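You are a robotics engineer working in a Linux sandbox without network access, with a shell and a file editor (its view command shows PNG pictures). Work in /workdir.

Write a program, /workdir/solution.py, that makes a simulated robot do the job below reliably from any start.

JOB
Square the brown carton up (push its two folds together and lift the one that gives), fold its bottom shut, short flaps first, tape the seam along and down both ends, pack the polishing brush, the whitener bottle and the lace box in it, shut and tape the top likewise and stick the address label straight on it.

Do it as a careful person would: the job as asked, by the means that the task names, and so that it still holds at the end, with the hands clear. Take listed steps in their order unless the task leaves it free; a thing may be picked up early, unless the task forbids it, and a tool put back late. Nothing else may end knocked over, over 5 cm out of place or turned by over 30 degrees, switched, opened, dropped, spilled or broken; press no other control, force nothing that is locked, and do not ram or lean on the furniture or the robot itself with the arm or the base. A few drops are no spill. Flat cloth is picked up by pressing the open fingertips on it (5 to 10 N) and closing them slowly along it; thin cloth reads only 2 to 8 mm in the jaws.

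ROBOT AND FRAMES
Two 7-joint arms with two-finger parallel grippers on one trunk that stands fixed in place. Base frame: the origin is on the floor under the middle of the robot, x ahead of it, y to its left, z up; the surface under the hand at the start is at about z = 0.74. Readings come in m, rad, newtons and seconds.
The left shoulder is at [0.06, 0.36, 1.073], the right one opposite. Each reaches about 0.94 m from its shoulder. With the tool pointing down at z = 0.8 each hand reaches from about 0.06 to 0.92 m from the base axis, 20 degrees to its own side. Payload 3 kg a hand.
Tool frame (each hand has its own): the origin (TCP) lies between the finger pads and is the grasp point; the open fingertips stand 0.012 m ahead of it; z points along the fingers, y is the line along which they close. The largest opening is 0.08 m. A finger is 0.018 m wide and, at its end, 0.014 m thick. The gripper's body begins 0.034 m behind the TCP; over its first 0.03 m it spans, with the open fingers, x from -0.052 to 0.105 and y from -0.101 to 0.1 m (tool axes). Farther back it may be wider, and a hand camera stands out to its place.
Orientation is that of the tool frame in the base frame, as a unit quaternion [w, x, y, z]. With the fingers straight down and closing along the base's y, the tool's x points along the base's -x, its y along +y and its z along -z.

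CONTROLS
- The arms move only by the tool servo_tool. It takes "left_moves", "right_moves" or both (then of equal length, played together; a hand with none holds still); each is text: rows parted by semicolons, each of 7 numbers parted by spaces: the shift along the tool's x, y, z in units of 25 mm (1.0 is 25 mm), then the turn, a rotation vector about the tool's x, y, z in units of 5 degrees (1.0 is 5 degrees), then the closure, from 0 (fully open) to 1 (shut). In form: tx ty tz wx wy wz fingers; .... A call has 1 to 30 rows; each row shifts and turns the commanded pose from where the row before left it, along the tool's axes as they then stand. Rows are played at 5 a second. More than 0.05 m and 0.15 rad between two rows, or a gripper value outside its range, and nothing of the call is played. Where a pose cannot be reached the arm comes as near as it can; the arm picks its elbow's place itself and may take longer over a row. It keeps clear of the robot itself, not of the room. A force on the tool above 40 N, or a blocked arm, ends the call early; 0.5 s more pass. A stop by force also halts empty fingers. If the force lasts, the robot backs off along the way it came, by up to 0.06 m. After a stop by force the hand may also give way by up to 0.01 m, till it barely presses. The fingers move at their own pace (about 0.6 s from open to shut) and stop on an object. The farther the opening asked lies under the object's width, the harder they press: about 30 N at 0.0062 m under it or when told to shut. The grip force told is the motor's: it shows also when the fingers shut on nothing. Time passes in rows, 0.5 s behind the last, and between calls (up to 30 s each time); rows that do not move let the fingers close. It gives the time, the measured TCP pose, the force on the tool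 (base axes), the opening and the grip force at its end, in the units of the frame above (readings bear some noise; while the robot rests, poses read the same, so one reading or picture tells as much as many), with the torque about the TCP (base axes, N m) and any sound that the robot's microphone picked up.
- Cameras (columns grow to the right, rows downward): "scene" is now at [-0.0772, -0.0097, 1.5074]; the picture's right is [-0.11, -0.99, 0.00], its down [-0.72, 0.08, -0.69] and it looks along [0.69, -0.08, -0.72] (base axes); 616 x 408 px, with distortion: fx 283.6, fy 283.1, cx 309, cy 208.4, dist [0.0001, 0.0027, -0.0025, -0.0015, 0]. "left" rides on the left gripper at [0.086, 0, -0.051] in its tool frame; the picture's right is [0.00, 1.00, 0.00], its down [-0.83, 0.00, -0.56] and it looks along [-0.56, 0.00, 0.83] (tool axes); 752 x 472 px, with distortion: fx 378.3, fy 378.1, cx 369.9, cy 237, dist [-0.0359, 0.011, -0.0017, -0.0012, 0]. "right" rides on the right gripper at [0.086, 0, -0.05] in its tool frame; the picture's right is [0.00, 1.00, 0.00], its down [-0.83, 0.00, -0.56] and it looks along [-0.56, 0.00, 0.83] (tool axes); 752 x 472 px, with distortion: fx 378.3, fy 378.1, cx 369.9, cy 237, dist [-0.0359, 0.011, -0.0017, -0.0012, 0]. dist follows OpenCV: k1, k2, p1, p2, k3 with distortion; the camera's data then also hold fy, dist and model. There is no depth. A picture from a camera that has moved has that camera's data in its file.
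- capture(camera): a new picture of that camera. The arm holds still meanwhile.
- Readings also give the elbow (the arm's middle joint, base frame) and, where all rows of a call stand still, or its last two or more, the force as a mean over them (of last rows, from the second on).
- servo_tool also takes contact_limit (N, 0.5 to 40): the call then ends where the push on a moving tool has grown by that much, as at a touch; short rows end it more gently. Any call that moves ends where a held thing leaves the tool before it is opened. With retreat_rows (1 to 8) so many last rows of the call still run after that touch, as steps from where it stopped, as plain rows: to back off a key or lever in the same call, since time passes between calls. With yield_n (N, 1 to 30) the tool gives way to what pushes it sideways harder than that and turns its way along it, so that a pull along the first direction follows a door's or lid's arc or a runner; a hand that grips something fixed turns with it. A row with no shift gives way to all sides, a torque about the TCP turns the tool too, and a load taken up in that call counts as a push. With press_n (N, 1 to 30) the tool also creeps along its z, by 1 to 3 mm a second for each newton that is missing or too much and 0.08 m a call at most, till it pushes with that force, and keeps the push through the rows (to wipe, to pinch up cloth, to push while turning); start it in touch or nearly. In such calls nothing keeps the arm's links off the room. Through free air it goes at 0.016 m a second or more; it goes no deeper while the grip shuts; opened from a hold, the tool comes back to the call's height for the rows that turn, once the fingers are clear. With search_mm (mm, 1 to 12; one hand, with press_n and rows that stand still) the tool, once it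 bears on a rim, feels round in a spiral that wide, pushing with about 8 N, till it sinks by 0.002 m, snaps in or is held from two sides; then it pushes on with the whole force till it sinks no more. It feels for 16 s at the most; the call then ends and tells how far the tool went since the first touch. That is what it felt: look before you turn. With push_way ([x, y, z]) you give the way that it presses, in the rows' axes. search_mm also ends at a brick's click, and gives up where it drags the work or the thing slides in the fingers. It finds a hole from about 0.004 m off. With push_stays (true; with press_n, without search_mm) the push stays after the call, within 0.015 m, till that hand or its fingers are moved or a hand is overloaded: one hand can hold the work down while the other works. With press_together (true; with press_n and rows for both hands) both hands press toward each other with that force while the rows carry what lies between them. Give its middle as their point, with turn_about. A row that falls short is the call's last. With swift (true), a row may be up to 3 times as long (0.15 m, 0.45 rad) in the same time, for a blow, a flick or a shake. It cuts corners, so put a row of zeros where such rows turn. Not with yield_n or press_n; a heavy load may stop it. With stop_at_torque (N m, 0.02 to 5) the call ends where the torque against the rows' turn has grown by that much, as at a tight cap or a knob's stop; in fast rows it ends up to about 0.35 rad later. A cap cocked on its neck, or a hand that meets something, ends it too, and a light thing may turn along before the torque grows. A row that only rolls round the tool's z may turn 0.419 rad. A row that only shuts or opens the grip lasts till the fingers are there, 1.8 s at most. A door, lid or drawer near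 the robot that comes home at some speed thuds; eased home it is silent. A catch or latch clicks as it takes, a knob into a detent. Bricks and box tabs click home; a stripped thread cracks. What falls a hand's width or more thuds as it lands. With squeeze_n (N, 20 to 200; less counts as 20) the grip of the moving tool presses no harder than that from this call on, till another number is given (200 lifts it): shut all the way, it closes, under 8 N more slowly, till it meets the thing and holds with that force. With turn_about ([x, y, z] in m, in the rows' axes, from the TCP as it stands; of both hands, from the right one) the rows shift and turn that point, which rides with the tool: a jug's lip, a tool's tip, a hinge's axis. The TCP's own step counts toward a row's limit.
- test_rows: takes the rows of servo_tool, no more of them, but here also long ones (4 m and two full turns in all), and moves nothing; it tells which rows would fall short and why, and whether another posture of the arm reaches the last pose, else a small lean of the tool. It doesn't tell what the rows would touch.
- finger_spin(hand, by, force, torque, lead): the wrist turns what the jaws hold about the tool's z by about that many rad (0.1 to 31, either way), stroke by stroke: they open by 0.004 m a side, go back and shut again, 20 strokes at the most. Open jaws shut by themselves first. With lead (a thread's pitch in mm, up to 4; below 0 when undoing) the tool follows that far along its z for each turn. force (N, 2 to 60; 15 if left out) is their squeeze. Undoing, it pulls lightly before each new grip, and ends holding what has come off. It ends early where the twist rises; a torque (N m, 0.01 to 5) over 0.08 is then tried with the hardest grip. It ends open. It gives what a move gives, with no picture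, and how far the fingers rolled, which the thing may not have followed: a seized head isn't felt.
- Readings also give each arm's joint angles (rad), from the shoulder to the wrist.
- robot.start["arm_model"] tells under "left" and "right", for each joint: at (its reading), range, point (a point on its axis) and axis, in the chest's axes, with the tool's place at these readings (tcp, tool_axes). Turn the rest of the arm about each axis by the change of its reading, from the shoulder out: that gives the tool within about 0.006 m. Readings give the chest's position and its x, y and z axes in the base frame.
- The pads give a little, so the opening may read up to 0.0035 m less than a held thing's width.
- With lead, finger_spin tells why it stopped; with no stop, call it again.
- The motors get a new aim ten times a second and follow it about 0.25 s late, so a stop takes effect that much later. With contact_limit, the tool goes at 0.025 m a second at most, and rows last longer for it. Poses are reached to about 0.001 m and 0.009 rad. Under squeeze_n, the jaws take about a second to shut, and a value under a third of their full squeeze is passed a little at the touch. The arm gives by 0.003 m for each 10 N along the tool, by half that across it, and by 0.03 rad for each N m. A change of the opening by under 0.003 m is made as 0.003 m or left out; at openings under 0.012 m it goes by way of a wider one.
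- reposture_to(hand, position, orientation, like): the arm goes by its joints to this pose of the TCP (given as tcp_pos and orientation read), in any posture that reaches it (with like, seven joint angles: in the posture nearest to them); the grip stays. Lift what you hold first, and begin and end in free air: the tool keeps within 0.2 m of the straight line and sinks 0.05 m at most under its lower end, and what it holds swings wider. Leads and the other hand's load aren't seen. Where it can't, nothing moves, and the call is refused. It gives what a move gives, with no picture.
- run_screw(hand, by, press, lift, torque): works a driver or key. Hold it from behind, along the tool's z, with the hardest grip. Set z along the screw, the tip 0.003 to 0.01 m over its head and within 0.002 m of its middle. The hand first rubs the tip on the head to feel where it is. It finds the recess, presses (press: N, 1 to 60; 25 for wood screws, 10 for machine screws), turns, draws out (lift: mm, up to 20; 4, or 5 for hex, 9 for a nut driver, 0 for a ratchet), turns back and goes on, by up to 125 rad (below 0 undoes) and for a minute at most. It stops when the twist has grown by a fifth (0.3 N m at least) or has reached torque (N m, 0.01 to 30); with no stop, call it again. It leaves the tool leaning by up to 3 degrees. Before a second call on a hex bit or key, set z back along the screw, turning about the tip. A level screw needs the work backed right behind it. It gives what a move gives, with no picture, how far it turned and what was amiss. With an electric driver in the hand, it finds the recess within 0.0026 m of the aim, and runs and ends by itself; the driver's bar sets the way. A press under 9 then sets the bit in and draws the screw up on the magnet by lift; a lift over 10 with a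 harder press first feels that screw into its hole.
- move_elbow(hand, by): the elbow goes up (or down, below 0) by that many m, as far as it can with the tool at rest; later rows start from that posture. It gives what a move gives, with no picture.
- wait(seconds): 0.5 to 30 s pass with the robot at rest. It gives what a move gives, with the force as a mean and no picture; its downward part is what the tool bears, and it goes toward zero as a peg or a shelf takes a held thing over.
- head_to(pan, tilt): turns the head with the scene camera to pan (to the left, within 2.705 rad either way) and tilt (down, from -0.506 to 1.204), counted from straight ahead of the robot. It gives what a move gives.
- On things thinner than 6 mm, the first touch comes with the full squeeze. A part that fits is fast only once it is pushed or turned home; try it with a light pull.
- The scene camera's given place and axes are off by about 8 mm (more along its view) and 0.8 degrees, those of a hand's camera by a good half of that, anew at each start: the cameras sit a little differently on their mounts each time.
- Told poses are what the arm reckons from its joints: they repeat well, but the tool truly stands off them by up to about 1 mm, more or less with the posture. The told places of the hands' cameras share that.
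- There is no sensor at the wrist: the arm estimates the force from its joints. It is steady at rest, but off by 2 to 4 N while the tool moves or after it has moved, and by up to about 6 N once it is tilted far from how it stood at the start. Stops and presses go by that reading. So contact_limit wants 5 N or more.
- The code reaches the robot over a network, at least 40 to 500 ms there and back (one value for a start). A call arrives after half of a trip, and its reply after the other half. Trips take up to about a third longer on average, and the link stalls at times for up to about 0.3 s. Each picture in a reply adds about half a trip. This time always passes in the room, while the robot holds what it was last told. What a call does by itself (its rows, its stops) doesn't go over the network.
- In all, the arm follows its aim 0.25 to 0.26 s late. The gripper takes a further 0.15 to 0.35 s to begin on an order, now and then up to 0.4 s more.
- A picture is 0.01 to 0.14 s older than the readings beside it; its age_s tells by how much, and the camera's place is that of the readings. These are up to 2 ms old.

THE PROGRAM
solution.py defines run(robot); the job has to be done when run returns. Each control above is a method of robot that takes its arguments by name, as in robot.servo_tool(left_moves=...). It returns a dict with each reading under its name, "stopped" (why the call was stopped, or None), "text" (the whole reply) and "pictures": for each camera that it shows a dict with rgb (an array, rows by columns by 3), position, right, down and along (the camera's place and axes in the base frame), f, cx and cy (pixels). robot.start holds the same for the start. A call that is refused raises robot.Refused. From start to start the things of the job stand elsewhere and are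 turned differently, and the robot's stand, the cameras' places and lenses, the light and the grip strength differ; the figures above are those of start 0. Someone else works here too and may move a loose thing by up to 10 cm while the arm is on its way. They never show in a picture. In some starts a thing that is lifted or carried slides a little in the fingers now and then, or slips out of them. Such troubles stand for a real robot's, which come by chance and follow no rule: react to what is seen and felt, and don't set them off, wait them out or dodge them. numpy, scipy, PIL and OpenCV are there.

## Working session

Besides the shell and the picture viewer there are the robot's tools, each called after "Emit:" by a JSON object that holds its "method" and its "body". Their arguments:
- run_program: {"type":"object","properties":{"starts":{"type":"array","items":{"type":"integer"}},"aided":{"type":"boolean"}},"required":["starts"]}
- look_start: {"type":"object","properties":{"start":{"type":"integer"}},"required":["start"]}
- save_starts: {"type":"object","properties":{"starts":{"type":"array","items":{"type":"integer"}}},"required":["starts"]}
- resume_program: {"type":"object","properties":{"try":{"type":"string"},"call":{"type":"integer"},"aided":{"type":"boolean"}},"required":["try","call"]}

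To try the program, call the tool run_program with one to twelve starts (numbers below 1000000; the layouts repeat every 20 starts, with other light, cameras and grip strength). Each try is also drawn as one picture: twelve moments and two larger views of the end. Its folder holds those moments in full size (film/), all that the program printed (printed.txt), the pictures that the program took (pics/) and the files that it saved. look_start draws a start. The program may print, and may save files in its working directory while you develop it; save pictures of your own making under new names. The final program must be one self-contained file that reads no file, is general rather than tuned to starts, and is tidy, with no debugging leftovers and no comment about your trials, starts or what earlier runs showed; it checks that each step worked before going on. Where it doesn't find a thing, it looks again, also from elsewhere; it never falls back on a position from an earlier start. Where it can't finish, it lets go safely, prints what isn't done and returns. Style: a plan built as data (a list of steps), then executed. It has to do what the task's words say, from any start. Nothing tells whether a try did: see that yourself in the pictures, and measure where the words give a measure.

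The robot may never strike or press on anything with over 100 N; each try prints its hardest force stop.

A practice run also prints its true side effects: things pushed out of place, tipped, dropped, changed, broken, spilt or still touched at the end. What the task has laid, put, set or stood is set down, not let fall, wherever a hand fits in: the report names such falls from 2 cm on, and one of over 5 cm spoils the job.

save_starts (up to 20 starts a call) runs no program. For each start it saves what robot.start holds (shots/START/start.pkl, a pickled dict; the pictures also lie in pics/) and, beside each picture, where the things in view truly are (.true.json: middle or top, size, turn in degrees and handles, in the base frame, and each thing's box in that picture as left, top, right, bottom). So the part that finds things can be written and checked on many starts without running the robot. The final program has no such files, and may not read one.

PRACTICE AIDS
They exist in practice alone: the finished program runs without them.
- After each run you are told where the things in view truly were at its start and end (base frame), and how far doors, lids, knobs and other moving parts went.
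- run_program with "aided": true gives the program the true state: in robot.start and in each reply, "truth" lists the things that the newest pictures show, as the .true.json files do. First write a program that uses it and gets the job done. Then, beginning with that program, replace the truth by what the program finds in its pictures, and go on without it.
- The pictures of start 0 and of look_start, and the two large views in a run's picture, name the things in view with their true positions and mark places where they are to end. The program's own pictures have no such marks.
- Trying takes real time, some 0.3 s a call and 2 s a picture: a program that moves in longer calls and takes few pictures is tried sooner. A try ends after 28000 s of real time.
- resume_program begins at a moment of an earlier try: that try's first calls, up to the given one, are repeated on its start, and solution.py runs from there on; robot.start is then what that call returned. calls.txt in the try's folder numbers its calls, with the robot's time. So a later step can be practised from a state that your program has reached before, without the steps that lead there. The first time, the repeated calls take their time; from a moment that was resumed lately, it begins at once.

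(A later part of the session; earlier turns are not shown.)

View /workdir/my/m.png

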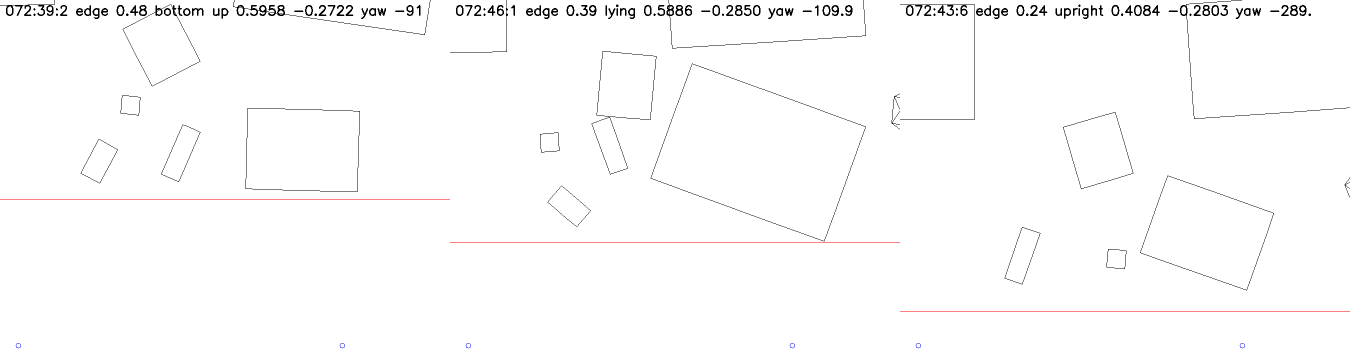

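```bash
cd /workdir && wc -l parts/*.py
```

```text
   118 parts/10_geometry.py
   114 parts/20_arm.py
   132 parts/30_planner.py
   239 parts/40_hands.py
   200 parts/44_views.py
   177 parts/46_carton.py
   344 parts/50_ways.py
   176 parts/60_bench.py
    58 parts/70_steps.py
    77 parts/71_handle.py
   178 parts/72_square.py
   210 parts/74_shut.py
    54 parts/76_pack.py
    77 parts/78_label.py
    62 parts/80_plan.py
  2216 total
```

```bash
cd /workdir && cat parts/10_geometry.py parts/20_arm.py parts/30_planner.py
```

```text
import heapq
import itertools
import math
from collections import namedtuple
from functools import partial

import cv2
import numpy as np
from scipy.optimize import least_squares
from scipy.spatial.transform import Rotation

HANDS = ("left", "right")
OTHER = {"left": "right", "right": "left"}
TABLE = 0.74
TIP = 0.012
OPEN = 0.08
STIFFNESS = 2500
GENTLE, FIRM = 20, 200
X, Y, Z = np.eye(3)
CAMERA = np.array([0.086, 0, -0.05])

Pose = namedtuple("Pose", "p R gap")
Block = namedtuple("Block", "centre axes half")


class Trouble(Exception):
    """A step did not work out."""


# ---------------------------------------------------------------- geometry

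def vec(*values):
    return np.array(values, float)


def unit(v):
    return np.asarray(v, float) / np.linalg.norm(v)


def sin(degrees):
    return math.sin(math.radians(degrees))


def cos(degrees):
    return math.cos(math.radians(degrees))


def heading(degrees):
    return vec(cos(degrees), sin(degrees), 0)


def bearing(v):
    return math.degrees(math.atan2(v[1], v[0]))


def wrap(degrees, period=360):
    return (degrees + period / 2) % period - period / 2


def cross(a, b):
    return vec(a[1] * b[2] - a[2] * b[1], a[2] * b[0] - a[0] * b[2], a[0] * b[1] - a[1] * b[0])


def turn(axis, degrees):
    """The matrix of a turn about a unit axis."""
    K = np.array([[0, -axis[2], axis[1]], [axis[2], 0, -axis[0]], [-axis[1], axis[0], 0]])
    return np.eye(3) + sin(degrees) * K + (1 - cos(degrees)) * K @ K


def tool_axes(fingers, camera):
    """The tool's axes with the fingers along one direction and the camera towards another."""
    z = unit(fingers)
    x = unit(camera - z * (camera @ z))
    return np.column_stack([x, cross(z, x), z])


def leaning(towards, degrees):
    """The fingers' direction when the wrist leans from upright towards a level direction."""
    return -Z * cos(degrees) - towards * sin(degrees)


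def placed(point, R, own, gap):
    """The pose that brings a point of the tool (own, in its axes) to a point of the room."""
    return Pose(point - R @ own, R, gap)


def shifted(pose, by, gap=None):
    return Pose(pose.p + by, pose.R, pose.gap if gap is None else gap)


def upright_block(xy, yaw, length, width, low, high):
    return Block(vec(xy[0], xy[1], (low + high) / 2), turn(Z, yaw), vec(length, width, high - low) / 2)


def lowered(block, by):
    return block._replace(centre=block.centre - by * Z)


def points_of(block):
    return block.centre + (np.array(list(itertools.product(np.linspace(-1, 1, 5), repeat=3))) * block.half) @ block.axes.T


def clearance(centres, radii, blocks):
    """The least distance from balls (... x m x 3) to any of the blocks."""
    least = np.full(centres.shape[:-2], 1.0)
    for block in blocks:
        out = np.abs((centres - block.centre) @ block.axes) - block.half
        inside = np.minimum(np.maximum(np.maximum(out[..., 0], out[..., 1]), out[..., 2]), 0)
        np.maximum(out, 0, out=out)
        least = np.minimum(least, (np.sqrt(np.einsum("...i,...i", out, out)) + inside - radii).min(-1))
    return least


def between(a, ra, b, rb):
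    """The least distance between two sets of balls."""
    square = (a * a).sum(-1)[..., :, None] + (b * b).sum(-1)[..., None, :] - 2 * a @ b.swapaxes(-1, -2)
    return (np.sqrt(np.maximum(square, 0)) - ra[:, None] - rb).min((-1, -2))


# ---------------------------------------------------------------- the arms

def _hand_balls():
    fingers = [((0, s * y, z), r) for s in (-1, 1)
               for y, z, r in ((0.007, 0.004, 0.009), (0.011, -0.009, 0.010), (0.017, -0.023, 0.012))]
    body = [((0, y, -0.055), 0.022) for y in np.linspace(-0.08, 0.08, 7)]
    body += [((0, y, -0.08), 0.028) for y in np.linspace(-0.075, 0.075, 5)]
    body += [((-0.037, 0, -0.062), 0.021), ((0.093, 0, -0.06), 0.02), ((0.06, 0, -0.075), 0.012)]
    body += [((0, y, -0.12), 0.028) for y in (-0.06, 0.06)]
    body += [((0, 0, z), 0.048) for z in (-0.125, -0.165, -0.205, -0.24)]
    centres = np.array([c for c, _ in fingers + body], float)
    spread = np.zeros_like(centres)
    spread[:len(fingers), 1] = np.sign(centres[:len(fingers), 1]) / 2
    return centres, spread, np.array([r for _, r in fingers + body])


HAND_CENTRES, HAND_SPREAD, HAND_RADII = _hand_balls()
FINGER_BALLS = 6
NO_LOAD = (np.zeros((0, 3)), np.zeros(0))
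TRUNK = Block(vec(-0.14, 0, 1.0), np.eye(3), vec(0.14, 0.11, 0.6))
FLOOR = upright_block((0.8, 0), 0, 1.2, 3, 0, TABLE)


def hand_balls(p, R, gap, load=NO_LOAD):
    """Balls that cover the hand and what it carries, for arrays of poses."""
    own = np.concatenate([HAND_CENTRES, load[0]])
    spread = np.concatenate([HAND_SPREAD, 0 * load[0]])
    own = own + np.asarray(gap)[..., None, None] * spread
    return p[..., None, :] + own @ R.swapaxes(-1, -2), np.concatenate([HAND_RADII, load[1]])


class Arm:
    """Kinematics and a ball model of one arm, for many postures at once."""

    def __init__(self, model, chest):
        self.at = np.array(model["at"])
        self.low, self.high = np.array(model["range"]).T
        self.axis = np.array([unit(a) for a in model["axis"]])
        self.point = np.array(model["point"]) + chest
        self.tcp = np.array(model["tcp"]) + chest
        self.tool = Rotation.from_matrix(np.array(model["tool_axes"]).T).as_matrix()
        self.cross = np.array([np.cross(np.eye(3), a) for a in self.axis])
        self.inward = -np.sign(self.point[0, 1])
        column = self.point[0] - np.outer([0.0, 0.1, 0.2, 0.3], Z)
        self.bases = np.vstack([column, column * (1, -1, 1)]), np.tile((0.085, 0.072, 0.072, 0.09), 2)

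    def forward(self, q):
        """Joint points, joint axes, TCP and tool axes of postures (n x 7)."""
        d = (q - self.at)[..., None, None]
        turns = np.eye(3) + np.sin(d) * self.cross + (1 - np.cos(d)) * (self.cross @ self.cross)
        R, t = np.broadcast_to(np.eye(3), (len(q), 3, 3)), np.zeros((len(q), 3))
        points, axes = np.empty((2, len(q), 7, 3))
        for i in range(7):
            points[:, i], axes[:, i] = R @ self.point[i] + t, R @ self.axis[i]
            R = R @ turns[:, i]
            t = points[:, i] - R @ self.point[i]
        return points, axes, R @ self.tcp + t, R @ self.tool

    def jacobian(self, q):
        """How each joint shifts and turns the tool, and the tool's pose."""
        points, axes, tcp, tool = self.forward(q)
        return np.concatenate([np.cross(axes, tcp[:, None] - points), 0.3 * axes], 2), tcp, tool

    def agility(self, q):
        """How far postures are from one in which the tool cannot move in some direction."""
        J = self.jacobian(q.reshape(-1, 7))[0]
        return np.sqrt(np.abs(np.linalg.eigvalsh(J.swapaxes(1, 2) @ J)[:, 0])).reshape(q.shape[:-1])

    def solve(self, q, p, R, steps, ease=0.0):
        """Postures that reach the poses from q as the arm would, and their misses; ease draws them from the joints' ends."""
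        def least_step(J, free):
            rest = error - np.einsum("nij,ni->nj", J, free)
            step = (J @ np.linalg.solve(J.swapaxes(1, 2) @ J + 2e-4 * np.eye(6), rest[..., None]))[..., 0] + free
            return step / np.maximum(1, np.abs(step).max(1, keepdims=True) / 0.6)

        for k in range(steps + 1):
            J, tcp, tool = self.jacobian(q)
            error = np.hstack([p - tcp, 0.3 * Rotation.from_matrix(R @ tool.swapaxes(1, 2)).as_rotvec()])
            if k == steps:
                return q, np.linalg.norm(error, axis=1)
            u = (2 * q - self.low - self.high) / (self.high - self.low)
            step = least_step(J, -ease * (k < steps - 3) * (0.1 * u + 3 * u ** 7))
            if not ease and k < steps - 2:
                step = least_step(self.jacobian(q + step / 2)[0], 0 * q)
            q = np.clip(q + step, self.low, self.high)

    def slack(self, q):
        """How far a posture is from the nearest end of a joint, a stretched elbow counting as one."""
        return np.minimum(np.minimum(q - self.low, self.high - q).min(-1), 0.6 * (q[..., 3] - 0.55))

    def balls(self, q):
        """Balls that cover shoulder (2), upper arm (5), forearm (5) and wrist (2)."""
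        P, A, _, _ = self.forward(q.reshape(-1, 7))
        along = A[:, 4] * np.sign(np.sum(A[:, 4] * (P[:, 4] - P[:, 3]), 1))[:, None]
        out = [(P[:, 1] + k * A[:, 1], 0.075) for k in (-0.07, 0.07)]
        out += [(P[:, 1] + k * (P[:, 2] - P[:, 1]), 0.064) for k in (0.3, 0.55, 0.8)]
        out += [(P[:, 3] + k * A[:, 3], 0.064) for k in (-0.05, 0.05)]
        out += [(P[:, 4] - k * along, 0.06) for k in (0.3, 0.23)]
        out += [(P[:, 4] - k * along + 0.075 * self.inward * A[:, 5], 0.04) for k in (0.16, 0.1, 0.05)]
        out += [(P[:, 4] + k * self.inward * A[:, 5], 0.055) for k in (0.0, 0.07)]
        centres = np.stack([c for c, _ in out], 1)
        return centres.reshape(q.shape[:-1] + (len(out), 3)), np.array([r for _, r in out])

    def room(self, q, hand, blocks):
        """The arm's clearance from the blocks, from the trunk, from both arms' bases, from itself and from its hand."""
        centres, radii = self.balls(q)
        return np.minimum.reduce([
            clearance(centres, radii, [TRUNK, *blocks]),
            between(centres[..., 7:, :], radii[7:], *self.bases),
            between(centres[..., 9:, :], radii[9:], centres[..., :2, :], radii[:2]),
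            between(*hand, *self.bases),
            between(*hand, centres[..., :11, :], radii[:11] - 0.01 * (np.arange(11) > 1))])


# ---------------------------------------------------------------- choosing postures

Way = namedtuple("Way", "poses side cost note", defaults=(0, 0.0, None))
Choice = namedtuple("Choice", "way postures balls merit")
THOROUGH = 60


def merit(slack, room):
    """1 and more is comfortable, below 0 is impossible."""
    slack, room = (slack - 0.04) / 0.2, room / 0.02
    return np.minimum(np.minimum(slack, room), 1) + 0.1 * np.clip(slack, 0, 3) + 0.05 * np.clip(room, 0, 3)


class Planner:
    """Picks, among several ways to do a step, the one that leaves the arms most room."""

    def __init__(self, start):
        chest = np.array(start["chest position"])
        self.arms = {h: Arm(start["arm_model"][h], chest) for h in HANDS}
        self.random = np.random.default_rng(0)
        self.shunned = {h: [] for h in HANDS}

    def seeds(self, hand, targets, each):
        arm = self.arms[hand]
        n = len(targets) * each
        q = self.random.uniform([0, -0.6, -1.5, 1.2, -2.2, 0.4, arm.low[6] + 0.5],
                                [0, 0.9, 1.5, 2.6, 2.2, 2.2, arm.high[6] - 0.5], (n, 7))
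        offset = np.repeat(targets, each, 0) - arm.point[0]
        q[:, 0] = arm.axis[0, 2] * np.arctan2(offset[:, 1], offset[:, 0]) - 0.7 * q[:, 2]
        return np.clip(q, arm.low, arm.high)

    def rate(self, hand, ways, blocks, bulk=(), load=NO_LOAD, each=12, close=()):
        """Follows all ways from several postures, best first.

        Nothing may touch the blocks, only fingers and load the bulk, and only the hand what is close.
        """
        arm = self.arms[hand]
        p = np.array([[pose.p for pose in way.poses] for way in ways])
        R = np.array([[pose.R for pose in way.poses] for way in ways])
        centres, radii = hand_balls(p, R, [[pose.gap for pose in way.poses] for way in ways], load)
        body = slice(FINGER_BALLS, len(HAND_RADII))
        hand_room = np.minimum(2 * clearance(centres, radii, [TRUNK, *blocks]),
                               3 * clearance(centres[..., body, :], radii[body], [FLOOR, *bulk]) + 0.012).min(1)
        index = np.flatnonzero(hand_room > 0)
        if not len(index):
            return []
        middle = p.shape[1] // 2
        q = self.seeds(hand, p[index, middle], each)
        index = np.repeat(index, each)
        q, miss = arm.solve(q, p[index, middle], R[index, middle], 14, ease=0.15)
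        track = q[:, None]
        for k in (*range(middle - 1, -1, -1), *range(1, p.shape[1]), None):
            good = (miss < 0.003) & (arm.slack(q) > 0.04)
            index, track = index[good], track[good]
            if not len(index):
                return []
            if k is not None:
                q, miss = arm.solve(track[:, -1], p[index, k], R[index, k], 3)
                miss += np.abs(q - track[:, -1]).max(1) > 1.0
                track = np.concatenate([track, q[:, None]], 1)
        track = track[:, middle:]
        room = arm.room(track, (centres[index], radii), [FLOOR, *blocks, *bulk, *close]).min(1)
        worth = merit(np.minimum(arm.slack(track), 4 * arm.agility(track)).min(1), np.minimum(room, hand_room[index]))
        worth -= np.array([way.cost for way in ways])[index] * (worth > 0) * np.minimum(worth, 1)
        worth *= 1 - 0.04 * np.abs(track[:, 0, :3]).sum(1)
        for posture in self.shunned[hand]:
            worth *= np.where(np.abs(track - posture).max(2).min(1) < 0.3, 0.4, 1)
        links, link_radii = arm.balls(track)
        return [Choice(ways[index[i]], track[i],
                       (np.concatenate([links[i], centres[index[i]]], 1), np.concatenate([link_radii, radii])),
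                       worth[i]) for i in np.argsort(-worth) if worth[i] > 0]

    def connect(self, hand, begin, end, free):
        """A chain of postures from begin to end whose legs are free, from two trees that grow towards each other, or None."""
        trees = [[[begin]], [[end]]]
        for tried in range(50):
            own, other = trees[::1 - 2 * (tried % 2)]
            tips, far_tips = (np.array([branch[-1] for branch in tree]) for tree in (own, other))
            aims = begin + (end - begin) * self.random.uniform(0, 1, (40, 1)) + self.random.normal(0, 0.3 + 0.02 * tried, (40, 7))
            roots = np.linalg.norm(aims[:, None] - tips, axis=2).argmin(1)
            steps = aims - tips[roots]
            new = tips[roots] + steps * self.random.uniform(0.2, 0.9, (40, 1)) / np.linalg.norm(steps, axis=1, keepdims=True)
            good = (self.arms[hand].slack(new) > 0.12) & free(tips[roots], new, 8)
            own += [own[root] + [q] for root, q in zip(roots[good], new[good])]
            facing = np.linalg.norm(new[good, None] - far_tips, axis=2).argmin(1)
            for k in np.flatnonzero(free(new[good], far_tips[facing])):
                chain = own[len(tips) + k] + other[facing[k]][::-1]
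                return chain[::1 - 2 * (tried % 2)]
        return None

    @staticmethod
    def pair(lefts, rights, keep=14):
        """The best two choices, one for each hand, that belong together and keep clear of each other."""
        best, best_merit = None, 0
        for side in {choice.way.side for choice in lefts}:
            L, R = (varied([c for c in choices if c.way.side == side], keep) for choices in (lefts, rights))
            if not L or not R:
                continue
            right_balls = np.array([c.balls[0] for c in R])
            for left in L:
                if left.merit <= best_merit:
                    break
                room = between(*left.balls, right_balls, R[0].balls[1]).min(1)
                own = np.array([c.merit for c in R])
                worth = np.minimum(np.minimum(own, left.merit), room / 0.02) + 0.01 * (own + left.merit) * (room > 0)
                if worth.max() > best_merit:
                    best, best_merit = {"left": left, "right": R[worth.argmax()]}, worth.max()
        return best_merit, best


def beside(choices, centres, radii):
    """The merit and the best of the choices, given another arm that may be at any of some places (n x m x 3)."""
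    best = (0, None)
    for choice in choices:
        if choice.merit <= best[0]:
            break
        room = between(choice.balls[0][:, None], choice.balls[1], centres, radii).min()
        best = max(best, (min(choice.merit, room / 0.02), choice), key=lambda rated: rated[0])
    return best


def varied(choices, keep):
    """The best few choices, leaving out those that repeat a way in nearly the same posture."""
    kept = []
    for choice in choices:
        if all(c.way is not choice.way or np.abs(c.postures[0] - choice.postures[0]).max() > 0.45 for c in kept):
            kept.append(choice)
            if len(kept) == keep:
                break
    return kept
```

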